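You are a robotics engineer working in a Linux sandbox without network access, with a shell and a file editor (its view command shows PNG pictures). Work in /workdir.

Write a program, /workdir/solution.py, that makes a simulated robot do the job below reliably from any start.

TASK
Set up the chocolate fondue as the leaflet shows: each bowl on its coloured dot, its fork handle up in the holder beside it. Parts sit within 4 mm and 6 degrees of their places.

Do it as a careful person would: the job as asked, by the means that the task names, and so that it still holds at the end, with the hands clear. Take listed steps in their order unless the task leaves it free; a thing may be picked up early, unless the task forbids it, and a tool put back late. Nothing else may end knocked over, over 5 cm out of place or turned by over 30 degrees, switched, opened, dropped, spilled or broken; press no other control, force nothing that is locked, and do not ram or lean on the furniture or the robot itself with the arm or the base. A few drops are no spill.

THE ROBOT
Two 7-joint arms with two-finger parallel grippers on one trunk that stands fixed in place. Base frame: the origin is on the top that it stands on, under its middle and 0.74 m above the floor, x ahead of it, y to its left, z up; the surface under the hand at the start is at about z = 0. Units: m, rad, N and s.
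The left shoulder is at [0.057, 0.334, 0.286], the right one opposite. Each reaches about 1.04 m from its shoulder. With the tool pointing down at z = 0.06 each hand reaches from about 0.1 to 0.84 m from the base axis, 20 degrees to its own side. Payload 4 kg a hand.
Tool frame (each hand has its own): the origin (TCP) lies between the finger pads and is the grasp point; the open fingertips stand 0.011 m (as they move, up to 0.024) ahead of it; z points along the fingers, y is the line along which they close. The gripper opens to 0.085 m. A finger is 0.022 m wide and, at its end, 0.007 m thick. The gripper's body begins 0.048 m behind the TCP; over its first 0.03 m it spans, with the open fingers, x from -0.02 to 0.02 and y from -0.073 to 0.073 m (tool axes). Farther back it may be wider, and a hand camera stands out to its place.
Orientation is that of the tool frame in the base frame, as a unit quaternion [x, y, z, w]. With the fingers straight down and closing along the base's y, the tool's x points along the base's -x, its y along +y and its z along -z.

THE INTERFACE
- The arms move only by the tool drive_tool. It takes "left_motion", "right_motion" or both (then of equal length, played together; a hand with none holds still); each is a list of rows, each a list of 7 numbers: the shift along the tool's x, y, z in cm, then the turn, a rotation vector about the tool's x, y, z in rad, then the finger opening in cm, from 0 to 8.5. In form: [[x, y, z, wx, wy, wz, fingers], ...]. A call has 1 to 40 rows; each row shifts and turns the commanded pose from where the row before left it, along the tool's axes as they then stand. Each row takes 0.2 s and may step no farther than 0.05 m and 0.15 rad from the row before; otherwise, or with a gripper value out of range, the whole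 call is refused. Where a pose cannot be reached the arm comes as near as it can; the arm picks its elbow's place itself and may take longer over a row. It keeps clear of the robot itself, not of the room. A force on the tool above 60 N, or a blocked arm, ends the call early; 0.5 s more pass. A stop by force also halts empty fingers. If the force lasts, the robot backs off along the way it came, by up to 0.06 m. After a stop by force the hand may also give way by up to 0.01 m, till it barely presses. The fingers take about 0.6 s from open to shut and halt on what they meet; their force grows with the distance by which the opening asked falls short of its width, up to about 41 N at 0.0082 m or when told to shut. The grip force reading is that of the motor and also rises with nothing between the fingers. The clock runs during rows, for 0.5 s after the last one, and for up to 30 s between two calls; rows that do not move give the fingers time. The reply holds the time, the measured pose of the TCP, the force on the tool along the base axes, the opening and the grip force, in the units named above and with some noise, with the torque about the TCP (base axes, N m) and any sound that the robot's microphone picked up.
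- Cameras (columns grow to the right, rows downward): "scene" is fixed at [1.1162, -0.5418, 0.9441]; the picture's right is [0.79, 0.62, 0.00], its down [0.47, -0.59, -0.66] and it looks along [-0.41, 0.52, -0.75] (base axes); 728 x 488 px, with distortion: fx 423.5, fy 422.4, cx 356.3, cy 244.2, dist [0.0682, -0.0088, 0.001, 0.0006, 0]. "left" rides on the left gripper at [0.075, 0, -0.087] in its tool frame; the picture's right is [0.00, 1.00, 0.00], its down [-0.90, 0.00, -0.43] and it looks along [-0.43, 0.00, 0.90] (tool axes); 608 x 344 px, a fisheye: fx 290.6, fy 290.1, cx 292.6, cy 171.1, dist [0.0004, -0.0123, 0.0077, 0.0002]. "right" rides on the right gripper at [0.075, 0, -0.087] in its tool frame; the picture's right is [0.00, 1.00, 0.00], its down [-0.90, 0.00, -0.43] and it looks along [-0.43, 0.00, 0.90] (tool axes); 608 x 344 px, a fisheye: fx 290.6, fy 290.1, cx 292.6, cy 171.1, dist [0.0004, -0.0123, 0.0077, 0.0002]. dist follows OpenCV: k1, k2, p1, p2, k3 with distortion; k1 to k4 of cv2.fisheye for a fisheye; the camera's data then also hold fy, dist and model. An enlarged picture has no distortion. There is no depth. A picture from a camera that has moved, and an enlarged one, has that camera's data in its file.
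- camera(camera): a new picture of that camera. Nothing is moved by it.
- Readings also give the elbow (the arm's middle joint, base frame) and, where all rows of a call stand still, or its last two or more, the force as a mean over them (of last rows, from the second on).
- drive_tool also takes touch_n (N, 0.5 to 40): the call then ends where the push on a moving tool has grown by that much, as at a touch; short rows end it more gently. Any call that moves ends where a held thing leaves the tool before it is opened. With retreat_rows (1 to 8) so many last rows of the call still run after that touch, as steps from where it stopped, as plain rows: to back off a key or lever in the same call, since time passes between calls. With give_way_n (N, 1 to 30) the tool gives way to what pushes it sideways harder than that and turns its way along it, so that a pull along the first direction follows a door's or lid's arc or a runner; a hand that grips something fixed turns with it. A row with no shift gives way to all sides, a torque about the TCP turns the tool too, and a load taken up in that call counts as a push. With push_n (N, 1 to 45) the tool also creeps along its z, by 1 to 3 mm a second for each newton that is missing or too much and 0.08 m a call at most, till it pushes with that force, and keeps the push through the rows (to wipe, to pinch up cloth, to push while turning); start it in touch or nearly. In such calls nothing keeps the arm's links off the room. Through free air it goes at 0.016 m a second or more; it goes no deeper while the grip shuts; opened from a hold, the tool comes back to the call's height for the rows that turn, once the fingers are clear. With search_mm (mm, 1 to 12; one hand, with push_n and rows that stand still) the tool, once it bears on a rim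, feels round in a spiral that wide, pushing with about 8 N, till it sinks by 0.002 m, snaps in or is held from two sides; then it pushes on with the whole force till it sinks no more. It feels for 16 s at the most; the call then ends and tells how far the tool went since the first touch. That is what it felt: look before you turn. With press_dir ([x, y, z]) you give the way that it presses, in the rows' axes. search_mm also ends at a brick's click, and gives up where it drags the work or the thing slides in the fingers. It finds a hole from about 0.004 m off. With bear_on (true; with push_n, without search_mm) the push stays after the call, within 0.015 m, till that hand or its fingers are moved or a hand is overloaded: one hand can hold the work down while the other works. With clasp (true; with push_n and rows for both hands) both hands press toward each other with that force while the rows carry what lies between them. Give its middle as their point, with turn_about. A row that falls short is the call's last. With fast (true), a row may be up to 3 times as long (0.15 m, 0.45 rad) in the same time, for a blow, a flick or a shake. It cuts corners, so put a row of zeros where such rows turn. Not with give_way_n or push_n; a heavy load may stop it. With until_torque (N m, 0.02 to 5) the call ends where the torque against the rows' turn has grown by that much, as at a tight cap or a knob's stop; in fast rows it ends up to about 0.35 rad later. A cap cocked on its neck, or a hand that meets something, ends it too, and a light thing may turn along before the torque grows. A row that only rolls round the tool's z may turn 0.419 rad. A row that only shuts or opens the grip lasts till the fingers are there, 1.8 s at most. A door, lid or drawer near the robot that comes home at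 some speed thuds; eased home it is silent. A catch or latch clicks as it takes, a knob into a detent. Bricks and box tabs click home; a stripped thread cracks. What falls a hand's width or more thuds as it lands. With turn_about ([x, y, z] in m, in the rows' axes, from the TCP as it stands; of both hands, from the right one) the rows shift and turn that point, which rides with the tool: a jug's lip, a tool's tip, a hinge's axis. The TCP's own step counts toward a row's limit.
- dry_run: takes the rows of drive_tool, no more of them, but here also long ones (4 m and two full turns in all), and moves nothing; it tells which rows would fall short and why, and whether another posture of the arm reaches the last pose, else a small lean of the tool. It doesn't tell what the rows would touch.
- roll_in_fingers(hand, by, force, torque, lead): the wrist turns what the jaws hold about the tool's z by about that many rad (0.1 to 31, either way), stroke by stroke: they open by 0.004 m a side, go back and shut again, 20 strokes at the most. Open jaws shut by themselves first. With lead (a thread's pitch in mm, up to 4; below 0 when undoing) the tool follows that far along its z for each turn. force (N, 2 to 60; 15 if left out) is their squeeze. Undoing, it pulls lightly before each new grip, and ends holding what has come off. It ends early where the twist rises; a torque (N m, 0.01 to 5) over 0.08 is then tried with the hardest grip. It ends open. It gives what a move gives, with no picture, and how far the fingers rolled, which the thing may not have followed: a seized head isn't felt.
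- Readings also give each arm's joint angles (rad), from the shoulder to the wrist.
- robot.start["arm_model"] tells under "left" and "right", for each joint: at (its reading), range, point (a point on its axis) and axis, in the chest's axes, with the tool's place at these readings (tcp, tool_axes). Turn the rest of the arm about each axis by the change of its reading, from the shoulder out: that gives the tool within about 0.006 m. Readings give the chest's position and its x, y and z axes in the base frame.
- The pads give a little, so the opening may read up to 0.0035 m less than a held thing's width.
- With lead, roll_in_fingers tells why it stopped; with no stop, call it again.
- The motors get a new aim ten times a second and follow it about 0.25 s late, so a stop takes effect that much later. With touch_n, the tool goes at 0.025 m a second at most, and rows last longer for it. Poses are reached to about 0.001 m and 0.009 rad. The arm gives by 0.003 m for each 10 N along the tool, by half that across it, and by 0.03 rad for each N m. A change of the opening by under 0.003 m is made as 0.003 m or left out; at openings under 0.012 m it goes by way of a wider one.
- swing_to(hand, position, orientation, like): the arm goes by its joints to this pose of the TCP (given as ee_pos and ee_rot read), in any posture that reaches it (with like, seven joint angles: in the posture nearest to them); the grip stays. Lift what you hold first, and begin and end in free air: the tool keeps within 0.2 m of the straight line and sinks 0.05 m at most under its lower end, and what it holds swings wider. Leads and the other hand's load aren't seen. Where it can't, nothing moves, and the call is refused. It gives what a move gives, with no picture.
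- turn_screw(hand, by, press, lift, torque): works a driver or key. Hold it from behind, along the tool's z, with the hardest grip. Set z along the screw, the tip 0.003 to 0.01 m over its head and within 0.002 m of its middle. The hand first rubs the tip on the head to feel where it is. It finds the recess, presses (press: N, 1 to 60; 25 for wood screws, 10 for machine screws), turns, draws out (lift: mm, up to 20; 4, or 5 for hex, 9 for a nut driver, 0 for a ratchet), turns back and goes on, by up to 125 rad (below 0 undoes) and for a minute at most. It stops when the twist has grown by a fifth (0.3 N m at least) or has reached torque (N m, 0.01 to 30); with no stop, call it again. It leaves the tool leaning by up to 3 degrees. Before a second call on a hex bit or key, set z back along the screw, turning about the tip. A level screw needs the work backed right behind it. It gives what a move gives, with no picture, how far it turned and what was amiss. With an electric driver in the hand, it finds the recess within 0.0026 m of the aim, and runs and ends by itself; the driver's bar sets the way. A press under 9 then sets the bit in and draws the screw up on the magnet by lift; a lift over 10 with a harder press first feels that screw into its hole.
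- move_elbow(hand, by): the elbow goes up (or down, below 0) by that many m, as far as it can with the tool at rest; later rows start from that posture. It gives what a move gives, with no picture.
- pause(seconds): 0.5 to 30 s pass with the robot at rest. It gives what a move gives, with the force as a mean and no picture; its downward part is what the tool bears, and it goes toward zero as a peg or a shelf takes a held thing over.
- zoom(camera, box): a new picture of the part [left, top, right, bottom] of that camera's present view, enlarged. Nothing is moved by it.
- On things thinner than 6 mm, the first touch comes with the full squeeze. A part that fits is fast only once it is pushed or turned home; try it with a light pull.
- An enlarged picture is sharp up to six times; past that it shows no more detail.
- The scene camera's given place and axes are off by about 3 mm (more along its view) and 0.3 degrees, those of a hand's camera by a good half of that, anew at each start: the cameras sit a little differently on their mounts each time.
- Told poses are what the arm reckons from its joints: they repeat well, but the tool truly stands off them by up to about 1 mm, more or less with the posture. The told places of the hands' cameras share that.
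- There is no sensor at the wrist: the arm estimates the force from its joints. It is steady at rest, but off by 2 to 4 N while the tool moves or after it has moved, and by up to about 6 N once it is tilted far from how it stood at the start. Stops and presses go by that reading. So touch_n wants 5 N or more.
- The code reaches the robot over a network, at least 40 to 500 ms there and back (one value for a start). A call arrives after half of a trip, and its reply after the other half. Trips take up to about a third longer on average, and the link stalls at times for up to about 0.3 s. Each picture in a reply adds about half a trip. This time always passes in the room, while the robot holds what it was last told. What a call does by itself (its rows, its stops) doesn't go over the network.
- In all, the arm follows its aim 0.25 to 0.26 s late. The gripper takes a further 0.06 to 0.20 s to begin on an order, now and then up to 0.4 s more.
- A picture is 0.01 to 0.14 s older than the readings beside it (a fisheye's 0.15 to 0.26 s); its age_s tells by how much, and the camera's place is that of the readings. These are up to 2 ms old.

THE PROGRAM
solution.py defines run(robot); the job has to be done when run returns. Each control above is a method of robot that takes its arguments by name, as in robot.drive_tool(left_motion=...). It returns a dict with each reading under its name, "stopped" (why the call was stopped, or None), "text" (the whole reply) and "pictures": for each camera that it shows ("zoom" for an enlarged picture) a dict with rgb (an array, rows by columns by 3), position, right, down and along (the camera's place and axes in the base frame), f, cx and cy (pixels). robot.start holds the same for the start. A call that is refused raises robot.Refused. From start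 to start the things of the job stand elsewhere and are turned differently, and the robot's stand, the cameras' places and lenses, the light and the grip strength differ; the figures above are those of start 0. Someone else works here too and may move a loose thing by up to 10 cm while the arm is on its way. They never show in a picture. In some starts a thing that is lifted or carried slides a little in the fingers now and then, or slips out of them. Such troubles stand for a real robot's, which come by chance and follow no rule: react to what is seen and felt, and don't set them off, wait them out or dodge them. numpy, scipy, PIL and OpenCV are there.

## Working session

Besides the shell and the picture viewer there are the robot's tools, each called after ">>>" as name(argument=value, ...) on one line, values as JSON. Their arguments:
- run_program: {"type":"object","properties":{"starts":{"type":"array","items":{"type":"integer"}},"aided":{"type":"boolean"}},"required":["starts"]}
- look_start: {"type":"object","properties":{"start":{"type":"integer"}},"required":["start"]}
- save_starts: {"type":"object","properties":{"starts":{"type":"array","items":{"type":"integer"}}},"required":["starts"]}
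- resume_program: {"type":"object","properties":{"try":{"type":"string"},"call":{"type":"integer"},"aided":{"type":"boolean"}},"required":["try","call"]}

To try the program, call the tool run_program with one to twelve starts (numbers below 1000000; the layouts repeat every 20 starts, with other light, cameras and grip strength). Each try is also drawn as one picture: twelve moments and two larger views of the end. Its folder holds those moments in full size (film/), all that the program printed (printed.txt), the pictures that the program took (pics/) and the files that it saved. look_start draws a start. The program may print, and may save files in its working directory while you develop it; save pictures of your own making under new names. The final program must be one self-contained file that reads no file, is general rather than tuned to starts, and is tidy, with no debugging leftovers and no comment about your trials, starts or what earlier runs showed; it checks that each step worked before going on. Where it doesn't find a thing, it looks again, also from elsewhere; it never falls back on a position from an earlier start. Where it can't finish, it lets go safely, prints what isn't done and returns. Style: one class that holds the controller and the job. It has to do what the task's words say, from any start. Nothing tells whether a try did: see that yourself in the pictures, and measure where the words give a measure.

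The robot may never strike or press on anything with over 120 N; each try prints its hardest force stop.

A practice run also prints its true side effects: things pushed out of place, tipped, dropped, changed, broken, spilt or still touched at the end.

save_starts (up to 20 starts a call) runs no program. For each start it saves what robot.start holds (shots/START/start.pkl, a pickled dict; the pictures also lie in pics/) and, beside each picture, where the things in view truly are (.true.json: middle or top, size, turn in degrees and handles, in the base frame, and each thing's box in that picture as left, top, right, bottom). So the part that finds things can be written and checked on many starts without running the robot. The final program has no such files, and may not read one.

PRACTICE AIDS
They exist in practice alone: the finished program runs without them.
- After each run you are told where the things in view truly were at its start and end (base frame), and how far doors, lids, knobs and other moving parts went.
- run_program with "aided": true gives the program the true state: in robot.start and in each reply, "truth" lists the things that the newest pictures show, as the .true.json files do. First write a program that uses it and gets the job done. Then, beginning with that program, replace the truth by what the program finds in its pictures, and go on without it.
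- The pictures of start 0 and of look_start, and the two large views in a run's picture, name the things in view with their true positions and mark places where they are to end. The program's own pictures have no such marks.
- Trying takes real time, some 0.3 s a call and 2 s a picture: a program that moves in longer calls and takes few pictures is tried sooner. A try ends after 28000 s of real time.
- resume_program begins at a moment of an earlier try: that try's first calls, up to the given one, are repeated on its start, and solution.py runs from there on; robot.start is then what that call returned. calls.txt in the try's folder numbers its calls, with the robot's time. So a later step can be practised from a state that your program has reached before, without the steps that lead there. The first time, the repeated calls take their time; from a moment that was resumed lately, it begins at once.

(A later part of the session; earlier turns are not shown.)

```bash
cd /workdir && cat src/a_shapes.py
```

```text
"""Set up the chocolate fondue in the leaflet's order: tealight, legs, ring, pot, bowls, forks.

Every thing is found by fitting its outline to the edges in a picture. The hand cameras are
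calibrated on the board first. Each part is looked at before it is gripped, measured again in the
fingers above its place, lowered by touch, and checked after it is let go.
Poses are 4 x 4 matrices; lengths are in metres, except in the shape tables, which use millimetres.
"""
import itertools

import cv2
import numpy as np
from scipy.spatial import cKDTree
from scipy.spatial.transform import Rotation

MM = 0.001
HANDS = ("left", "right")
SIDE = {"left": 1.0, "right": -1.0}
OTHER = {"left": "right", "right": "left"}


# ---------------------------------------------------------------- rigid motions

def rigid(shift=(0, 0, 0), turn=(0, 0, 0)):
    """Pose(s) from a shift and a rotation vector."""
    shift, turn = np.broadcast_arrays(np.asarray(shift, float), np.asarray(turn, float))
    pose = np.zeros(shift.shape[:-1] + (4, 4))
    axes = Rotation.from_rotvec(turn.reshape(-1, 3).copy()).as_matrix()
    pose[..., :3, :3] = axes.reshape(shift.shape + (3,))
    pose[..., :3, 3] = shift
    pose[..., 3, 3] = 1
    return pose


def axes_pose(origin, axes):
    """The pose with this origin and these x, y and z axes."""
    return rigid(origin, Rotation.from_matrix(np.transpose(axes)).as_rotvec())


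def about(axis, angle):
    """Turn(s) about axis 0, 1 or 2."""
    return rigid(turn=np.multiply.outer(angle, np.eye(3)[axis]))


def along(axis, length):
    """Shift(s) along axis 0, 1 or 2."""
    return rigid(np.multiply.outer(length, np.eye(3)[axis]))


def invert(pose):
    back = np.zeros_like(pose)
    back[..., :3, :3] = np.swapaxes(pose[..., :3, :3], -1, -2)
    back[..., :3, 3] = -np.einsum("...ji,...j->...i", pose[..., :3, :3], pose[..., :3, 3])
    back[..., 3, 3] = 1
    return back


def apply(pose, points):
    return points @ np.swapaxes(pose[..., :3, :3], -1, -2) + pose[..., None, :3, 3]


def turn_of(pose):
    vectors = Rotation.from_matrix(pose[..., :3, :3].reshape(-1, 3, 3)).as_rotvec()
    return vectors.reshape(pose.shape[:-2] + (3,))


def length(vectors):
    return np.sqrt((vectors * vectors).sum(-1))


def apart(a, b):
    """Distance and angle between poses."""
    return length(a[..., :3, 3] - b[..., :3, 3]), length(turn_of(invert(a) @ b))


def refined(path):
    """A path of poses with each step cut in three."""
    steps = invert(path[:-1]) @ path[1:]
    third = rigid(steps[:, :3, 3] / 3, turn_of(steps) / 3)
    between = np.stack([path[:-1], path[:-1] @ third, path[:-1] @ third @ third], 1)
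    return np.concatenate([between.reshape(-1, 4, 4), path[-1:]])


def wrap(angle):
    return (angle + np.pi) % (2 * np.pi) - np.pi


def pointing(origin, direction):
    """A pose at an origin with its z along a direction."""
    return rigid(origin, lean_of(direction, 1.0))


def lean_of(direction, sign=-1.0):
    """The shortest turn from the vertical (down or up, by the sign) to a direction."""
    side = np.cross([0, 0, sign], direction)
    return side / (length(side) + 1e-12) * np.arctan2(length(side), sign * direction[2])


def full_turn(count):
    return np.arange(count) * 2 * np.pi / count


DOWN = about(1, np.pi)


# ---------------------------------------------------------------- shapes
# A shape has its z along its axis and its origin in the middle of its foot. It consists of
#   edges:  rows of point, direction and the normals of the two faces that meet there,
#   walls:  rows of x, y, z, radius and side, for the outline of round walls,
#   spots:  rows of colour, points and weight: where a colour shows (or, below 0, does not),
#   tubes:  x, y, inner and outer radius, lower and upper z; and boxes: middle and half sizes.

def circle(r, z, count, x=0.0, y=0.0):
    angles = full_turn(count) + 0.05
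    return np.stack([x + r * np.cos(angles), y + r * np.sin(angles), np.full(count, float(z))], 1)


def rim(r, z, count, x=0.0, y=0.0, face=1, wall=1):
    """A round edge between a face (1 up, -1 down, 0 hidden) and a wall (1 outer, -1 inner, 0 hidden)."""
    out = circle(1, 0, count)
    return np.hstack([circle(r, z, count, x, y) * MM, np.cross([0, 0, 1], out),
                      np.tile([0, 0, face], (count, 1)), wall * out])


def border(half_x, half_y, z, count, x=0.0, y=0.0):
    """The four upper edges of a box."""
    rows = []
    for out, side in ((np.array([1, 0, 0]), np.array([0, 1, 0])), (np.array([0, 1, 0]), np.array([1, 0, 0]))):
        for sign in (-1, 1):
            for share in np.linspace(-0.88, 0.88, count):
                point = (sign * out + share * side) * [half_x, half_y, 0] + [x, y, z]
                rows.append([*point * MM, *side, 0, 0, 1, 0, 0, 0])
    return np.array(rows)


def wall(r, low, high, count, x=0.0, y=0.0):
    return np.array([[x * MM, y * MM, z * MM, r * MM, side]
                     for z in np.linspace(low, high, count) for side in (-1, 1)])


def rod(low, high, count, x=0.0, y=0.0):
    return np.array([[x, y, z] for z in np.linspace(low, high, count)])


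def make_solid(tubes=(), boxes=()):
    tubes, boxes = (np.array(rows, float).reshape(-1, 6) * MM for rows in (tubes, boxes))
    x, y, _, r, low, high = tubes.T
    corners = np.vstack([boxes[:, :3] - boxes[:, 3:], boxes[:, :3] + boxes[:, 3:],
                         np.stack([x - r, y - r, low], 1), np.stack([x + r, y + r, high], 1)])
    return dict(tubes=tubes, boxes=boxes, low=corners.min(0), high=corners.max(0))


def make_shape(edges, spots, walls=(), tubes=(), boxes=(), middle=0.0, round_=False):
    return dict(make_solid(tubes, boxes), edges=np.vstack(edges), walls=np.vstack([np.zeros((0, 5)), *walls]),
                spots=[(colour, np.array(points) * MM, weight) for colour, points, weight in spots],
                middle=middle * MM, round=round_)


BOARD_TOP = 18
DOTS = {"green": (-40, -112), "red": (40, -112), "yellow": (-40, 112), "blue": (40, 112)}
HOLDERS = {colour: (76 * np.sign(x), 70 * np.sign(y)) for colour, (x, y) in DOTS.items()}
SOCKETS = [(55.4 * np.cos(a), 55.4 * np.sin(a)) for a in full_turn(3) + np.pi]
LEG_CUPS = [(77.5, y) for y in (12, 59, 106)]

BOARD = make_shape(
    edges=[rim(23, 24, 24), rim(20.2, 22.5, 16, wall=0), border(94.75, 149.75, 15.5, 8)]
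    + [rim(r, z, 20, *at, wall=0) for at in DOTS.values() for r, z in ((12, 18), (26, 23))]
    + [rim(r, z, 14, *at, wall=0) for at in SOCKETS for r, z in ((9.5, 34), (6.4, 32.5))]
    + [rim(r, z, 14, *at, wall=0) for at in HOLDERS.values() for r, z in ((8, 63), (4.9, 61.4))],
    walls=[wall(7.9, 28, 56, 4, *at) for at in HOLDERS.values()],
    spots=[(colour, circle(6, 18, 3, *at), 0.25) for colour, at in DOTS.items()],
    tubes=[(0, 0, 19.5, 23, 0, 24)] + [(*at, 22.5, 26, 0, 23) for at in DOTS.values()]
    + [(*at, 6.4, 9.5, 0, 34) for at in SOCKETS] + [(*at, 5, 8, 0, 63) for at in HOLDERS.values()],
    boxes=[(0, 0, 9, 95, 150, 9)], middle=18)


def tray_shape(edges, tubes=(), boxes=()):
    rims = [(s * 110, 0, 7, 2.5, 135, 8) for s in (-1, 1)] + [(0, s * 132.5, 7, 112.5, 2.5, 8) for s in (-1, 1)]
    floor = [(x, y, 5) for x in (-95, -30, 30, 95) for y in (-120, -40, 40, 120)]
    around = [(x, y, 0) for x in (-130, 130) for y in (-100, 0, 100)]
    return make_shape(edges=[border(112.5, 135, 12, 12), border(108.5, 131, 14, 12), *edges], tubes=tubes,
                      spots=[("wood", floor, 1), ("wood", around, -0.5)],
                      boxes=[(0, 0, 0, 112.5, 135, 5), *rims, *boxes], middle=13)


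POT_TRAY = tray_shape([rim(10, 25, 10, *at) for at in LEG_CUPS], tubes=[(*at, 6.8, 10, 0, 25) for at in LEG_CUPS])
FORK_TRAY = tray_shape([border(4, 56, 20, 10, x, -65)[:20] for x in (-30, 52)],
                       boxes=[(x, -65, 12, 4, 56, 12) for x in (-30, 52)])

TEALIGHT = make_shape(
    edges=[rim(18.1, 14.1, 40, wall=0), rim(19.2, 14.1, 40), rim(19, 0, 16, face=-1)],
    spots=[("pink", circle(13, 14, 8), 1), ("pink", circle(26, 14, 8), -0.7)],
    tubes=[(0, 0, 0, 19, 0, 15)], middle=10, round_=True)

LEG = make_shape(
    edges=[rim(6, 74.8, 20), rim(4, 85.6, 14), rim(6, 1, 24, face=-1)],
    walls=[wall(6, 4, 73, 24), wall(4, 78, 85, 4)],
    spots=[("black", rod(25, 68, 7), 1), ("black", rod(82, 86, 2), -0.2),
           ("black", np.vstack([circle(16, z, 4) for z in (40, 60)]), -0.6)],
    tubes=[(0, 0, 0, 6, 0, 75), (0, 0, 0, 4, 75, 87)], middle=50, round_=True)

RING = make_shape(
    edges=[rim(48.5, 9, 48), rim(42.5, 9, 48, wall=0), rim(48.5, 0, 36, face=0), rim(42.5, 0, 36, face=0, wall=-1)]
    + [rim(7.85, 9, 18, *at) for at in SOCKETS] + [rim(4.85, 8, 10, *at, wall=0) for at in SOCKETS],
    spots=[("black", circle(45.3, 7, 12), 0.7), ("black", circle(33, 7, 6), -0.7),
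           ("black", np.vstack([circle(5.5, 7, 3, *at) for at in SOCKETS]), 0.3)],
    tubes=[(0, 0, 42.3, 48.3, 0, 9)] + [(*at, 4.6, 7.7, 0, 9) for at in SOCKETS], middle=7)

POT = make_shape(
    edges=[rim(46.85, 60.4, 56), rim(42.8, 60.4, 56, wall=0), rim(46.9, 28.4, 32, face=-1)],
    walls=[wall(46.9, 32, 57, 5)],
    spots=[("cream", circle(45, 61, 10), 0.6), ("cream", circle(36, 52, 6), 0.4)],
    tubes=[(0, 0, 43, 47, 28, 61), (0, 0, 0, 41, 0, 30)], middle=50, round_=True)


def bowl_shape(colour):
    return make_shape(
        edges=[rim(27.8, 34.4, 48), rim(24.8, 34.4, 48, wall=0), rim(26.9, 11.9, 28, face=-1)],
        walls=[wall(27.6, 18, 32, 4)],
        spots=[(colour, circle(26, 34, 10), 1), (colour, circle(40, 30, 8), -0.5)],
        tubes=[(0, 0, 0, 28, 0, 35)], middle=28, round_=True)


def fork_shape(colour):
    return make_shape(
        edges=[rim(4.3, 96, 20, face=-1), rim(4, 171, 20)],
        walls=[wall(6, 103, 166, 16), wall(1.7, 33, 93, 14), wall(1.1, 4, 20, 4, 0, -2.8), wall(1.1, 4, 20, 4, 0, 2.8)],
        spots=[(colour, rod(100, 167, 8), 1), (colour, np.vstack([rod(84, 90, 2), rod(178, 184, 2)]), -0.5),
               (colour, np.vstack([circle(15, z, 4) for z in (115, 150)]), -0.4)],
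        tubes=[(0, 0, 0, 6, 96, 171), (0, 0, 0, 1.8, 30, 96), (0, 0, 0, 3.7, 0, 31)], middle=130)
```

```bash
cd /workdir && cat src/b_vision.py
```

```text
# ---------------------------------------------------------------- pictures

EDGE_BINS = 10
EDGE_ANGLE_WEIGHT = 3.0
# Hue (degrees), its width, and the least strength of each colour, in log ratios to the grey table.
HUES = {"red": (3, 15, 0.55), "pink": (25, 16, 0.25), "green": (-143, 30, 0.25), "blue": (125, 30, 0.25),
        "yellow": (-82, 12, 0.7), "wood": (-58, 16, 0.3), "cream": (-58, 35, 0.06)}


def pixels(view, points):
    """Where points, given in the camera's axes, show in its picture."""
    x, y, z = points[..., 0], points[..., 1], np.maximum(points[..., 2], 0.005)
    k = view.get("dist")
    if view.get("model") == "fisheye":
        r = np.hypot(x, y) + 1e-12
        t = np.arctan2(r, z)
        scale = t * np.polyval([*k[::-1], 1], t * t) / r
        u, v = x * scale, y * scale
    else:
        u, v = x / z, y / z
        if k is not None:
            r2 = np.minimum(u * u + v * v, 2.0)
            scale = 1 + r2 * (k[0] + r2 * (k[1] + r2 * k[4]))
            u, v = (u * scale + 2 * k[2] * u * v + k[3] * (r2 + 2 * u * u),
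                    v * scale + 2 * k[3] * u * v + k[2] * (r2 + 2 * v * v))
    return np.stack([view["cx"] + view["f"] * u, view["cy"] + view.get("fy", view["f"]) * v], -1)


def told_pose(picture):
    return axes_pose(picture["position"], [picture["right"], picture["down"], picture["along"]])


def colour_ratios(rgb):
    smooth = cv2.GaussianBlur(rgb.astype(np.float32), (0, 0), 1.0) + 4
    return np.log(smooth[..., 0] / smooth[..., 1]), np.log(smooth[..., 2] / smooth[..., 1]), smooth.mean(-1)


def colour_cast(rgb):
    red, blue, light = colour_ratios(rgb)
    grey = (abs(red) < 0.2) & (abs(blue) < 0.25) & (light > 70) & (light < 235)
    return (np.median(red[grey]), np.median(blue[grey])) if grey.mean() > 0.03 else (0.04, -0.07)


def likeness(view, colour):
    """For each pixel, how much it looks like the colour, from 0 to 1."""
    maps = view["maps"]
    if "ratios" not in maps:
        maps["ratios"] = colour_ratios(view["rgb"])
    if colour not in maps:
        red, blue, light = maps["ratios"]
        red, blue = red - view["cast"][0], blue - view["cast"][1]
        strength = np.hypot(red, blue)
        usual = np.median(light[view["free"]])
        if colour == "black":
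            like = np.clip((0.95 - light / usual) / 0.4, 0, 1) * np.clip((0.5 - strength) / 0.25, 0, 1)
        else:
            hue, width, least = HUES[colour]
            off = (np.degrees(np.arctan2(blue, red)) - hue + 180) % 360 - 180
            like = np.exp(-0.5 * (off / width) ** 4) * np.clip(2.5 * strength / least - 1.5, 0, 1)
            if colour == "cream":
                like *= np.clip((0.55 - strength) / 0.2, 0, 1) * np.clip(2.5 * light / usual - 1.5, 0, 1)
        maps[colour] = like.astype(np.float32)
    return maps[colour]


def edge_key(places, angles):
    return np.concatenate([places, EDGE_ANGLE_WEIGHT * np.stack([np.cos(2 * angles), np.sin(2 * angles)], -1)], -1)


def edges_of(view):
    """The picture's edges: a search tree of their places and directions, and distance maps by direction."""
    maps = view["maps"]
    if "edges" not in maps:
        smooth = cv2.GaussianBlur(view["rgb"].astype(np.float32), (0, 0), view["blur"])
        gx, gy = cv2.Scharr(smooth, -1, 1, 0) / 32, cv2.Scharr(smooth, -1, 0, 1) / 32
        xx, xy, yy = (gx * gx).sum(-1), (gx * gy).sum(-1), (gy * gy).sum(-1)
        size = np.sqrt(np.hypot(xx - yy, 2 * xy))
        angle = 0.5 * np.arctan2(2 * xy, xx - yy)
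        least = np.maximum(0.016 * (smooth.mean(-1) + 25), 2.6 * np.median(size))
        rows, cols = np.indices(size.shape, dtype=np.float32)
        ahead, behind = (cv2.remap(size, cols + s * np.cos(angle), rows + s * np.sin(angle), cv2.INTER_LINEAR,
                                   borderMode=cv2.BORDER_REPLICATE) for s in (1, -1))
        crest = (size > ahead) & (size >= behind) & (size > least) & view["free"]
        _, labels, stats, _ = cv2.connectedComponentsWithStats(crest.astype(np.uint8))
        crest &= stats[labels, cv2.CC_STAT_AREA] >= 7
        crest[0, 0] = True
        nudge = 0.5 * (ahead - behind)[crest] / np.maximum((2 * size - ahead - behind)[crest], 1e-6)
        found = angle[crest]
        places = np.stack([cols[crest] + nudge * np.cos(found), rows[crest] + nudge * np.sin(found)], 1)
        distances = []
        for middle in np.arange(EDGE_BINS) * np.pi / EDGE_BINS:
            alike = crest & (abs(np.cos(angle - middle)) > np.cos(0.36))
            distances.append(cv2.distanceTransform((~alike).astype(np.uint8), cv2.DIST_L2, 3))
        maps["edges"] = cKDTree(edge_key(places, found)), np.array(distances)
    return maps["edges"]


def cells(view, places):
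    """Row and column of picture places, and whether they are in the picture and not behind the own hand."""
    height, width = view["free"].shape
    cols, rows = np.rint(np.clip(places, -5, 5000)).astype(int).T
    inside = (cols > 1) & (cols < width - 2) & (rows > 1) & (rows < height - 2)
    rows, cols = (rows * inside).T, (cols * inside).T
    return rows, cols, inside.T & view["free"][rows, cols]


def outline(shape, view, relative):
    """The outline of a shape at poses in the camera's axes.

    Gives its points, their places, normal directions and metres per pixel, and which face the camera.
    """
    eye = invert(relative)[:, None, :3, 3]
    edges, walls = shape["edges"], shape["walls"]
    sight = eye - edges[:, :3]
    facing = np.maximum((sight * edges[:, 6:9]).sum(-1), (sight * edges[:, 9:]).sum(-1)) > 0
    off = eye[..., :2] - walls[:, :2]
    share = walls[:, 3] / np.maximum(length(off), 1e-6)
    bearing = np.arctan2(off[..., 1], off[..., 0]) + walls[:, 4] * np.arccos(np.minimum(share, 1))
    sides = walls[:, :3] + walls[:, 3:4] * np.stack([np.cos(bearing), np.sin(bearing), 0 * bearing], -1)
    points = np.concatenate([np.broadcast_to(edges[:, :3], sight.shape), sides], 1)
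    ways = np.vstack([edges[:, 3:6], np.tile([0, 0, 1.0], (len(walls), 1))])
    seen = apply(relative, points)
    places = pixels(view, seen)
    way = pixels(view, apply(relative, points + 0.3 * MM * ways)) - places
    angles = np.arctan2(way[..., 0], -way[..., 1])
    return points, places, angles, np.maximum(seen[..., 2], 0.02) / view["f"], np.hstack([facing, share < 0.9])


def paint_score(shape, view, poses):
    """How well the colours in the picture agree with the shape at each pose."""
    relative = invert(view["pose"]) @ poses
    score = 0.0
    for colour, points, weight in shape["spots"]:
        rows, cols, visible = cells(view, pixels(view, apply(relative, points)))
        shown = np.maximum(visible.sum(1), 0.5 * len(points))
        score = score + weight * (likeness(view, colour)[rows, cols] * visible).sum(1) / shown
    return score


def edge_score(shape, view, poses, slack=0.0):
    """The share of the shape's outline in view that lies on edges of the picture, and the share in view."""
    _, places, angles, scale, facing = outline(shape, view, invert(view["pose"]) @ poses)
    rows, cols, visible = cells(view, places)
    visible &= facing & view.get("in_sight", True)
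    bins = np.rint(angles * EDGE_BINS / np.pi).astype(int) % EDGE_BINS
    off = edges_of(view)[1][bins, rows, cols] / np.maximum(max(slack, 0.3 * MM) / scale, 1.5)
    count = visible.sum(1)
    on_edge = (np.exp(-0.5 * off * off) * visible).sum(1)
    return on_edge / np.maximum(count, 0.3 * facing.sum(1) + 1), count / (facing.sum(1) + 1)


def moved(base, pivot, change):
    return pivot @ rigid(change[..., :3], change[..., 3:6]) @ invert(pivot) @ base


def settle(shape, views, base, pivot, change, spread, reach):
    """Draw the shape onto the nearest edges, from several starts at once.

    A change is a shift and a turn in the pivot's axes; six more numbers move the camera on its
    mount. The spread tells how large each of them is expected to be, with 0 for those that are fixed.
    """
    free = np.flatnonzero(spread)
    probes = np.vstack([np.zeros(len(spread)), 1e-5 * np.eye(len(spread))[free]])
    change = change.copy()
    for gate in np.r_[np.geomspace(max(reach, 0.4 * MM), 0.3 * MM, 8), [0.3 * MM] * 3]:
        trials = change + probes[:, None]
        poses = moved(base, pivot, trials)
        mount = rigid(trials[..., 6:9], trials[..., 9:]) if len(spread) > 6 else np.eye(4)
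        matrix = np.tile(np.diag(spread[free] ** -2.0), (len(change), 1, 1))
        pull = -change[:, free] / spread[free] ** 2
        for view in views:
            relative = invert(view["pose"] @ mount) @ poses
            points, places, angles, scale, facing = outline(shape, view, relative[0])
            tree = edges_of(view)[0]
            nearest = tree.data[tree.query(edge_key(np.clip(places, -999, 4999), angles))[1]]
            normal = np.stack([np.cos(angles), np.sin(angles)], -1) * scale[..., None]
            off = ((nearest[..., :2] - places) * normal).sum(-1)
            width = np.maximum(gate, 1.1 * scale)
            alike = length(nearest[..., 2:] - edge_key(places, angles)[..., 2:]) < EDGE_ANGLE_WEIGHT
            near = length(nearest[..., :2] - places) * scale < 2.5 * width
            visible = cells(view, places)[2] & facing & view.get("in_sight", True)
            weight = (visible & alike & near) / (1 + (2 * off / width) ** 2) ** 2
            weight = weight / (0.5 * width) ** 2 * 20 / len(points[0])
            slope = ((pixels(view, apply(relative[1:], points)) - places) * normal).sum(-1) / 1e-5
            matrix += np.einsum("ikp,kp,jkp->kij", slope, weight, slope)
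            pull += np.einsum("ikp,kp->ki", slope, weight * off)
        change[:, free] += np.linalg.solve(matrix, pull[..., None])[..., 0]
    return change


def rate(shape, views, poses, slack=0.0):
    """Edge agreement, colour agreement and share in view of poses, over several pictures."""
    edge, shown = np.array([edge_score(shape, view, poses, slack) for view in views]).transpose(1, 0, 2)
    paint = np.array([paint_score(shape, view, poses) for view in views])
    weight = (shown + 1e-3) / (shown + 1e-3).sum(0)
    return (edge * weight).sum(0), (paint * weight).sum(0), shown.max(0)


def middle_of(shape, pose):
    return pose[..., :3, 3] + shape["middle"] * pose[..., :3, 2]


def leeway(shape, pose, level, height, tilt, heading):
    """The spread of a resting thing's pose in its own axes."""
    upward = pose[2, :3] ** 2
    turns = (tilt + (heading - tilt) * upward) * [1, 1, not shape["round"]]
    return np.r_[level + (height - level) * upward, turns]


def fit(shape, views, guess, spread, pivot=None):
    """The pose near a guess that agrees best with the pictures: a coarse round, then a fine one about the best."""
    spread = np.asarray(spread, float)
    pivot = guess @ along(2, shape["middle"]) if pivot is None else pivot
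    random, best = np.random.default_rng(0), np.zeros(6)
    for size in (spread, np.minimum(spread, [0.002] * 3 + [0.04] * 3)):
        reach = max(0.3 * size[:3].max(), 0.015 * size[3:].max(), 0.7 * MM)
        tries = 4000 if reach > 2 * MM else 600
        changes = random.normal(size=(tries, 6)) * size * np.where(np.arange(tries) < tries / 3, 0.35, 1)[:, None]
        changes = best + changes
        edge, paint, _ = rate(shape, views, moved(guess, pivot, changes), 0.6 * reach)
        starts = np.vstack([best, changes[np.argsort(-edge - 0.4 * paint)[:13]]])
        changes = np.vstack([best, settle(shape, views, guess, pivot, starts, spread, reach)])
        edge, paint, shown = rate(shape, views, moved(guess, pivot, changes))
        score = edge + 0.4 * paint - 0.003 * ((changes / np.maximum(spread, 1e-9)) ** 2).sum(1)
        top = 1 + np.argmax(score[1:])
        best = changes[top]
    return dict(pose=moved(guess, pivot, best), edge=edge[top], paint=paint[top], shown=shown[top], score=score[top])


def is_seen(find):
    return find["edge"] > 0.55 and find["paint"] > 0.3 and find["shown"] > 0.3


def scan(shape, view, rest, turns, point, half=0.22):
    """Search around a point for a shape in a resting pose, turned any of some ways; likely poses, best first."""
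    step = float(np.clip(0.06 * (shape["high"] - shape["low"])[:2].min(), 4 * MM, 10 * MM))
    ticks = np.arange(-half, half + step / 2, step)
    grid = np.stack(np.meshgrid(point[0] + ticks, point[1] + ticks, [0.0]), -1).reshape(-1, 3)
    centre = middle_of(shape, rest)
    rest = rigid([-centre[0], -centre[1], 0]) @ rest
    grid = grid[cells(view, pixels(view, apply(invert(view["pose"]), grid + [0, 0, centre[2]])))[2]]
    pool, paints = [], []
    for turned in about(2, turns) @ rest:
        poses = np.tile(turned, (len(grid), 1, 1))
        poses[:, :3, 3] += grid
        paint = paint_score(shape, view, poses)
        keep = np.argsort(-paint)[:3000 // len(turns) + 40]
        pool.append(poses[keep[paint[keep] > 0.15]])
        paints.append(paint[keep[paint[keep] > 0.15]])
    pool, paints = np.concatenate(pool), np.concatenate(paints)
    if not len(pool):
        return []
    pool = pool[np.argsort(-edge_score(shape, view, pool, 0.6 * step)[0] - 0.6 * paints)]
    starts = distinct(shape, pool[:600], 1.9 * step, 40)
    pivots = rigid(middle_of(shape, starts))
    spread = np.array([0.01, 0.01, 0.002, 0.003, 0.003, 0.1])
    poses = moved(starts, pivots, settle(shape, [view], starts, pivots, np.zeros((len(starts), 6)), spread, step))
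    edge, paint, _ = rate(shape, [view], poses)
    order = np.argsort(-edge - 0.4 * paint)
    order = order[(edge[order] > 0.3) & (paint[order] > 0.15)]
    return distinct(shape, poses[order], 0.02, 4, any_turn=True)


def distinct(shape, poses, gap, most, any_turn=False):
    """The first poses of a ranking that differ from all before them."""
    kept = []
    while len(poses) and len(kept) < most:
        kept.append(poses[0])
        far = length(middle_of(shape, poses) - middle_of(shape, poses[0])) > gap
        poses = poses[far | ((apart(poses, poses[0])[1] > 0.3) & (not any_turn))]
    return np.array(kept)


def fit_mount(views, boards):
    """The board's pose and the camera's error on its mount, from the board's pose in each of several pictures."""
    rows = [np.c_[np.eye(3), -view["pose"][:3, :3]] for view in views] + [np.eye(6)[2:3], 0.1 * np.eye(6)[3:]]
    values = [board[:3, 3] for board in boards] + [[0.0], np.zeros(3)]
    centre, shift = np.linalg.lstsq(np.vstack(rows), np.concatenate(values), rcond=None)[0].reshape(2, 3)
    level = rigid([*centre[:2], 0], [0, 0, np.arctan2(*np.mean(boards, 0)[1::-1, 0])])
    spread = np.array([0.003, 0.003, 0.0005, 0.002, 0.002, 0.01] + [0.002] * 3 + [0.004] * 3)
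    change = settle(BOARD, views, level, level, np.r_[np.zeros(6), shift, np.zeros(3)][None], spread, 0.0015)[0]
    return moved(level, level, change), rigid(change[6:9], change[9:])
```

```bash
cd /workdir && cat src/c_body.py | sed -n 1,200p; cat scratch/vt.py scratch/sub.py
```

```text
# ---------------------------------------------------------------- the robot's body

def fingertip(width):
    """How far the fingertips stand ahead of the TCP at an opening."""
    return 0.024 - 0.013 * (max(width - 0.01, 0) / 0.075) ** 2


def hand_blocks(width):
    """Corner points of the pieces of the gripper that its own camera sees, in the tool's axes."""
    half, tip = width / 2 / MM, fingertip(width) / MM
    joint = (58 + 0.2 * half, -62 - 0.5 * half)
    pieces = [(11.5, [(half, tip), (half + 7.5, tip), (half, tip - 39), (half + 7.5, tip - 39)]),
              (8.0, [(half + 7, tip - 6), (half + 15, tip - 6), (half + 7, tip - 39), (half + 15, tip - 39)]),
              (15.0, [(half + 3, tip - 37), (half + 34, tip - 37), (half + 34, tip - 55), (half + 3, tip - 52)]),
              (20.0, [(half + 1.5, tip - 40), (half + 14, tip - 37), (20, -76), (7, -76)]),
              (15.0, [(half + 17, tip - 46), (half + 34, tip - 42), (joint[0] + 9, joint[1]), (joint[0] - 12, joint[1])]),
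              (16.0, [(0, -47), (24, -47), (42, -75), (0, -75)])]
    return [np.array([[x, side * y, z] for x in (-deep, deep) for y, z in corners]) * MM
            for deep, corners in pieces for side in (-1, 1)]


def hand_mask(view, width, mount):
    """Which pixels of a hand camera's picture the gripper leaves free."""
    hidden = np.zeros(view["rgb"].shape[:2], np.uint8)
    for block in hand_blocks(width):
        corners = np.clip(pixels(view, apply(invert(mount), block)), -3000, 3000).astype(np.int32)
        cv2.fillConvexPoly(hidden, cv2.convexHull(corners), 1)
    return cv2.dilate(hidden, np.ones((5, 5), np.uint8)) == 0


def hand_boxes(width):
    """The gripper as boxes in the tool's axes, in millimetres."""
    half, tip = width / 2 / MM, fingertip(width) / MM
    joint = -74 - 0.5 * half
    fingers = [(half + 3.6, tip - 19.5, 11, 3.6, 19.5), (half + 10.5, tip - 23, 8, 3.7, 16),
               (half + 18.5, tip - 46, 15, 15.5, 9), (50 + 0.25 * half, (joint + tip - 44) / 2, 16, 16, (tip - 44 - joint) / 2)]
    return np.array([(0, side * y, z, *sizes) for y, z, *sizes in fingers for side in (-1, 1)]
                    + [(0, 0, -66, 20, 40, 18), (0, 0, -108, 36, 40, 30), (-42, 0, -98, 12, 19, 19),
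                       (66, 0, -96, 32, 22, 16), (20, 0, -150, 59, 42, 13)], float)


def box_balls(boxes):
    """Balls (centre and radius) that fill boxes."""
    balls = []
    for centre, half in zip(boxes[:, :3], boxes[:, 3:]):
        r = half.min()
        ticks = [np.linspace(r - h, h - r, int(np.ceil(1.3 * (h - r) / r)) + 1) for h in half]
        for places, radius in ((ticks, r), ([(0.15 * r - h, h - 0.15 * r) for h in half], 0.15 * r)):
            points = centre + np.stack(np.meshgrid(*places), -1).reshape(-1, 3)
            balls.append(np.c_[points, np.full(len(points), radius)])
    return np.vstack(balls)


def tube_balls(tubes):
    """Balls that line the outside of tubes."""
    balls = []
    for x, y, _, outer, low, high in tubes:
        r = min(outer, (high - low) / 2, 8 * MM)
        for z in np.linspace(low + r, high - r, int(np.ceil((high - low - 2 * r) / max(1.5 * r, 6 * MM))) + 1):
            points = circle(outer - r, z, int(4 * (outer - r) / r) + 1, x, y)
            balls.append(np.c_[points, np.full(len(points), r)])
    return np.vstack(balls)


def gaps(solids, points, most=0.07):
    """The distance of points from the nearest of the solids, each a shape and its pose; below 0 inside."""
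    flat = points.reshape(-1, 3)
    least = np.full(len(flat), most)
    for solid, pose in solids:
        local = apply(invert(pose), flat)
        near = np.flatnonzero(((local > solid["low"] - most) & (local < solid["high"] + most)).all(1))
        local = local[near]
        beyond = [abs(local - box[:3]) - box[3:] for box in solid["boxes"]]
        for x, y, inner, outer, low, high in solid["tubes"]:
            r = np.hypot(local[:, 0] - x, local[:, 1] - y)
            beyond.append(np.stack([np.maximum(r - outer, inner - r) if inner else r - outer,
                                    np.maximum(local[:, 2] - high, low - local[:, 2])], 1))
        for out in beyond:
            least[near] = np.minimum(least[near], length(np.maximum(out, 0)) + np.minimum(out.max(1), 0))
    return least.reshape(points.shape[:-1])


def make_arm(model, chest):
    """An arm's joints in the base frame, each as a twist, from the robot's own model."""
    points, axes = apply(chest, np.array(model["point"])), np.array(model["axis"]) @ chest[:3, :3].T
    axes /= length(axes)[:, None]
    twists = np.zeros((7, 4, 4))
    twists[:, :3, :3] = np.cross(np.eye(3), axes[:, None])
    twists[:, :3, 3] = np.cross(points, axes)
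    return dict(at=np.array(model["at"]), limits=np.array(model["range"]), points=points, axes=axes, twists=twists,
                tool=chest @ axes_pose(model["tcp"], model["tool_axes"]))


def forward(arm, angles):
    """The tool's pose and the joints' points and axes, for rows of joint angles."""
    turns = (angles - arm["at"])[..., None, None]
    steps = np.eye(4) + np.sin(turns) * arm["twists"] + (1 - np.cos(turns)) * (arm["twists"] @ arm["twists"])
    for joint in range(1, 7):
        steps[:, joint] = steps[:, joint - 1] @ steps[:, joint]
    points = np.einsum("njab,jb->nja", steps[..., :3, :3], arm["points"]) + steps[..., :3, 3]
    return steps[:, 6] @ arm["tool"], points, np.einsum("njab,jb->nja", steps[..., :3, :3], arm["axes"])


def approach(arm, angles, pose):
    """One step of rows of joint angles toward a tool pose, by the least change; and how far off they were."""
    tool, points, axes = forward(arm, angles)
    slopes = np.concatenate([np.cross(axes, tool[:, None, :3, 3] - points), 0.3 * axes], 2)
    miss = np.c_[pose[..., :3, 3] - tool[:, :3, 3], 0.3 * turn_of(pose @ invert(tool))]
    step = (slopes @ np.linalg.solve(slopes.transpose(0, 2, 1) @ slopes + 1e-5 * np.eye(6), miss[..., None]))[..., 0]
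    return angles + step * 0.5 / np.maximum(length(step), 0.5)[:, None], length(miss)


def follow(arm, angles, path, spare=0.1):
    """The joint angles along a path of tool poses; None if the arm cannot follow with so much to spare."""
    angles, trail = np.array([angles], float), []
    least = min(slack(arm, angles)[0] - 0.02, spare)
    for pose in path:
        for _ in range(3):
            angles, miss = approach(arm, angles, pose)
        if miss[0] > 2 * MM or slack(arm, angles)[0] < least:
            return None
        trail.append(angles[0])
    return np.array(trail)


def postures(arm, pose):
    """The easiest joint angles that reach a tool pose, for each of the wrist's two ways."""
    angles = np.array([[0, 0.8, elbow, 1.5, twist, bend, roll] for elbow in (-0.5, 0.5) for twist in (-1.3, 0, 1.3)
                       for bend in (-1.3, 1.3) for roll in (-1.8, 0, 1.8)])
    for _ in range(18):
        angles, miss = approach(arm, wrap(angles), pose)
    angles = angles[(miss < MM) & (slack(arm, angles) > 0.1) & (angles[:, 1] > 0) & (strain(angles) < 1)]
    angles = angles[np.argsort(strain(angles))]
    return angles[np.sort(np.unique(angles[:, 5] > 0, return_index=True)[1])]


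def strain(angles):
    """Over 1 where the elbow has dropped far to a side, or the wrist is near an end of its travel."""
    return (abs(angles[..., [2, 4, 5, 6]]) / [1.15, 2.3, 1.85, 2.75]).max(-1)


def slack(arm, angles):
    """How far joint angles are from the nearest limit; a straight elbow counts as one."""
    room = np.minimum(angles - arm["limits"][:, 0], arm["limits"][:, 1] - angles).min(1)
    return np.minimum(room, angles[:, 3] - 0.2)


def links(arm, angles):
    """Points along the arm from the middle of the upper arm to the gripper."""
    tool, points, _ = forward(arm, angles)
    corners = np.stack([points[:, 2], points[:, 3], points[:, 5], tool[:, :3, 3] - 0.18 * tool[:, :3, 2]], 1)
    shares = np.linspace(0, 1, 7)[:, None, None, None]
    return corners, np.concatenate(corners[:, :-1] * (1 - shares) + corners[:, 1:] * shares, 1)


def drawn_back(poses):
    """Where a tool goes after letting go: back along its fingers if it is level, else up."""
    level = poses[..., 2:3, 2:3] > -0.5
    return np.where(level, poses @ along(2, -0.045), along(2, 0.045) @ poses)


def eased(size):
    """The shares of a way, so many rows long, that are done after each row, with a gentle start and end."""
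    rows = np.arange(int(np.ceil(size + 1.8)) if size > 0.3 else 1)
    steps = np.minimum(0.3 + 0.5 * np.minimum(rows, rows[::-1]), 1)
    return np.cumsum(steps) / steps.sum()


def stretch(a, b, pace, long_way=False):
    """Tool poses, one a row, straight from a to b; the tool may spin the long way round."""
    leans = [lean_of(pose[:3, 2]) for pose in (a, b)]
    first, last = (turn_of(rigid(turn=-lean) @ pose @ DOWN)[2] for lean, pose in zip(leans, (a, b)))
    spin = wrap(last - first)
    spin -= 2 * np.pi * np.sign(spin) * long_way
    shift = b[:3, 3] - a[:3, 3]
    shares = eased(max(length(shift) / pace, (abs(spin) + length(leans[1] - leans[0])) / min(0.14, 5 * pace)))[:, None]
    leaned = rigid(a[:3, 3] + shares * shift, leans[0] + shares * (leans[1] - leans[0]))
    return leaned @ about(2, first + shares[:, 0] * spin) @ DOWN


def sweep(arm, angles, posture, pace):
    """Tool poses, one a row, that lead the joints to a posture; the wrist turns over only while it isn't twisted."""
    knots = [angles, posture]
    if angles[5] * posture[5] < 0:
        middle = angles + (posture - angles) * angles[5] / (angles[5] - posture[5])
        knots[1:1] = [np.r_[middle[:4], 0, np.clip(end[5], -0.4, 0.4), middle[6]] for end in knots]
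    trail = np.vstack([np.linspace(a, b, 30) for a, b in zip(knots, knots[1:])])
    poses = forward(arm, trail)[0]
    distances, turns = apart(poses[:-1], poses[1:])
    done = np.r_[0, np.cumsum(np.maximum(distances / pace, turns / 0.13) + 1e-6)]
    return forward(arm, np.stack([np.interp(eased(done[-1]) * done[-1], done, joint) for joint in trail.T], 1))[0]
import sys,time,pickle,glob; sys.path.insert(0,'/workdir/scratch')
from meas import sheet
exec(''.join(open(f'/workdir/src/{n}.py').read() for n in ['a_shapes','b_vision','c_body','d_parts','e_job']))
def loadrun(n):
    D=pickle.load(open(glob.glob(f'/workdir/runs/{n:03d}_*/dev.pkl')[0],'rb'))
    for v in D['views']:
        v['rgb']=cv2.imdecode(v['rgb'],1); v['maps']={}; v['free']=hand_mask(v,v['width'],v['mount'])
    return D
def draw(v,items,edges=True,scale=1,crop=None):
    im=v['rgb'].copy(); im[~v['free']]=im[~v['free']]//2+np.array([0,0,70],'u1')
    if scale!=1: im=cv2.resize(im,None,fx=scale,fy=scale,interpolation=cv2.INTER_AREA if scale<1 else cv2.INTER_CUBIC)
    if edges:
        d=(edges_of(v)[0].data[:,:2]+.5)*scale-.5; d=np.clip(np.rint(d).astype(int),0,np.array(im.shape[1::-1])-1); im[d[:,1],d[:,0]]=(255,255,255)
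    for sh,pose in items:
        _,u,a,s,f=outline(sh,v,(invert(v['pose'])@pose)[None])
        for q in u[0][f[0]]:
            if abs(q).max()<3000: cv2.circle(im,tuple(np.rint((q+.5)*scale-.5).astype(int)),1,(255,0,255),-1)
    if crop: im=im[int(crop[1]*scale):int(crop[3]*scale),int(crop[0]*scale):int(crop[2]*scale)]
    return im
def show(n,r,frame=np.eye(4)):
    P=invert(frame)@r['pose']; print(n,np.round(P[:3,3]*1000,2),np.round(np.degrees(turn_of(P)),2),'e%.2f p%.2f s%.2f'%(r['edge'],r['paint'],r['shown']))
def mshow(D,ids,out='/workdir/scratch/a.png',cols=3,edges=False,scale=1):
    ims=[]
    for i in ids:
        m=D['meas'][i]
        for k in m['views']: ims.append(draw(D['views'][k],[(SHAPES[m['name']],m['result']['pose'])],edges,scale))
    sheet(ims,out,min(cols,len(ims)))
def ortho(v,frame,z,half,s):
    g=np.arange(-half,half,s); X=np.stack(np.broadcast_arrays(g[:,None],g[None,:],z),-1).reshape(-1,3)
    u=pixels(v,apply(invert(v['pose'])@frame,X)).reshape(len(g),len(g),2).astype('f4')
    im=cv2.remap(v['rgb'],u[...,0],u[...,1],cv2.INTER_CUBIC)
    for k in np.arange(-.2,.21,.02):
        x=int(round((k+half)/s))
        if 0<=x<len(g): col=(255,0,0) if abs(k)<1e-6 else (0,255,255) if abs(round(k*100))==10 else (0,120,255); im[::5,x]=col; im[x,::5]=col
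    return im
def dims(pairs,build,A,B,top=5,sig=.5):
    """pairs: (view,pose); build(a,b)->shape rows"""
    S=np.zeros((len(A),len(B)))
    for i,a in enumerate(A):
        for j,b in enumerate(B):
            rows=build(a,b); sh=make_shape(edges=[rows] if rows.shape[1]==12 else [np.zeros((0,12))],walls=[rows] if rows.shape[1]==5 else [],spots=[],tubes=[(0,0,0,1,0,1)])
            tot=n=0
            for v,p in pairs:
                _,u,ang,sc,f=outline(sh,v,(invert(v['pose'])@p)[None]); ok=cells(v,u)[2]&f
                if not ok.any(): continue
                t=edges_of(v)[0]; q=t.data[t.query(edge_key(u[ok],ang[ok]))[1]]; nrm=np.stack([np.cos(ang[ok]),np.sin(ang[ok])],-1)
                off=((q[:,:2]-u[ok])*nrm).sum(1); good=(length(q[:,:2]-u[ok])<2.5)&(length(q[:,2:]-edge_key(u[ok],ang[ok])[:,2:])<2.5)
                tot+=(np.exp(-.5*(off/sig)**2)*good).sum(); n+=ok.sum()
            S[i,j]=tot/max(n,1)
    from scipy.ndimage import maximum_filter
    m=(S==maximum_filter(S,5)); idx=np.argwhere(m); idx=idx[np.argsort(-S[m])][:top]
    return [(round(float(A[i]),2),round(float(B[j]),2),round(S[i,j],2)) for i,j in idx]
def sub(f,*prs):
    f='/workdir/src/'+f+'.py' if '/' not in f else f
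    s=open(f).read()
    for a,b in zip(prs[::2],prs[1::2]):
        assert s.count(a)==1,(s.count(a),a)
        s=s.replace(a,b)
    open(f,'w').write(s)
def between(f,a,b,new):
    f='/workdir/src/'+f+'.py'; s=open(f).read(); i=s.index(a); j=s.index(b,i+1) if b else len(s); open(f,'w').write(s[:i]+new+s[j:])
```

```bash
cd /workdir && grep -n "INSTALL\|PRINT" runs/011_start14/log.txt | cut -c1-150 | tail -50; wc runs/011_start14/log.txt
```

```text
101:  73.9 #29 INSTALL tealight
130: 118.5 #50 INSTALL leg 1
185: 173.8 #77 INSTALL leg 2
216: 215.1 #98 INSTALL leg 3
248: 256.3 #119 INSTALL ring
279: 299.3 #140 INSTALL pot
307: 345.5 #161 INSTALL green bowl
329: 368.9 #172 PRINT green bowl: the green bowl slipped out
332: 372.1 #174 INSTALL green bowl
384: 428.2 #200 INSTALL red bowl
416: 478.2 #221 INSTALL yellow bowl
448: 523.8 #242 INSTALL blue bowl
479: 565.6 #263 INSTALL green fork
493: 584.3 #270 PRINT green fork: the fingers didn't close on the green fork
496: 587.5 #272 INSTALL green fork
547: 666.4 #304 INSTALL red fork
563: 693.3 #313 PRINT red fork: the fingers didn't close on the red fork
566: 697.0 #315 INSTALL red fork
622: 784.1 #349 PRINT red fork: the red fork doesn't stand in its place
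623: 784.1 #349 INSTALL red fork
672: 870.7 #383 INSTALL yellow fork
717: 967.1 #414 PRINT yellow fork: the yellow fork doesn't stand in its place
718: 967.1 #414 INSTALL yellow fork
846:1171.8 #501 PRINT yellow fork: the yellow fork doesn't stand in its place
847:1171.8 #501 INSTALL yellow fork
959:1351.2 #577 PRINT yellow fork: the yellow fork doesn't go into its place
965:1361.8 #581 INSTALL yellow fork
1075:1536.5 #658 PRINT yellow fork: the yellow fork doesn't go into its place
1081:1547.3 #662 INSTALL yellow fork
1193:1717.3 #739 PRINT yellow fork: the yellow fork doesn't go into its place
1199:1727.4 #743 INSTALL blue fork
1259:1806.0 #776 INSTALL yellow fork
1370:2008.0 #855 PRINT yellow fork: the yellow fork doesn't go into its place
1376:2018.6 #859 INSTALL yellow fork
1489:2209.3 #937 PRINT yellow fork: the yellow fork doesn't go into its place
1495:2218.9 #941 INSTALL yellow fork
1525:2241.0 #951 PRINT yellow fork: there is no room to grip the yellow fork
1526:2241.0 #951 INSTALL yellow fork
1536:2241.0 #951 PRINT yellow fork: there is no room to grip the yellow fork
1537:2241.0 #951 INSTALL yellow fork
1547:2241.0 #951 PRINT yellow fork: there is no room to grip the yellow fork
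1548:2241.0 #951 INSTALL blue fork
1558:2257.4 #956 PRINT Not done: yellow fork
  1559  27654 155998 runs/011_start14/log.txt
```

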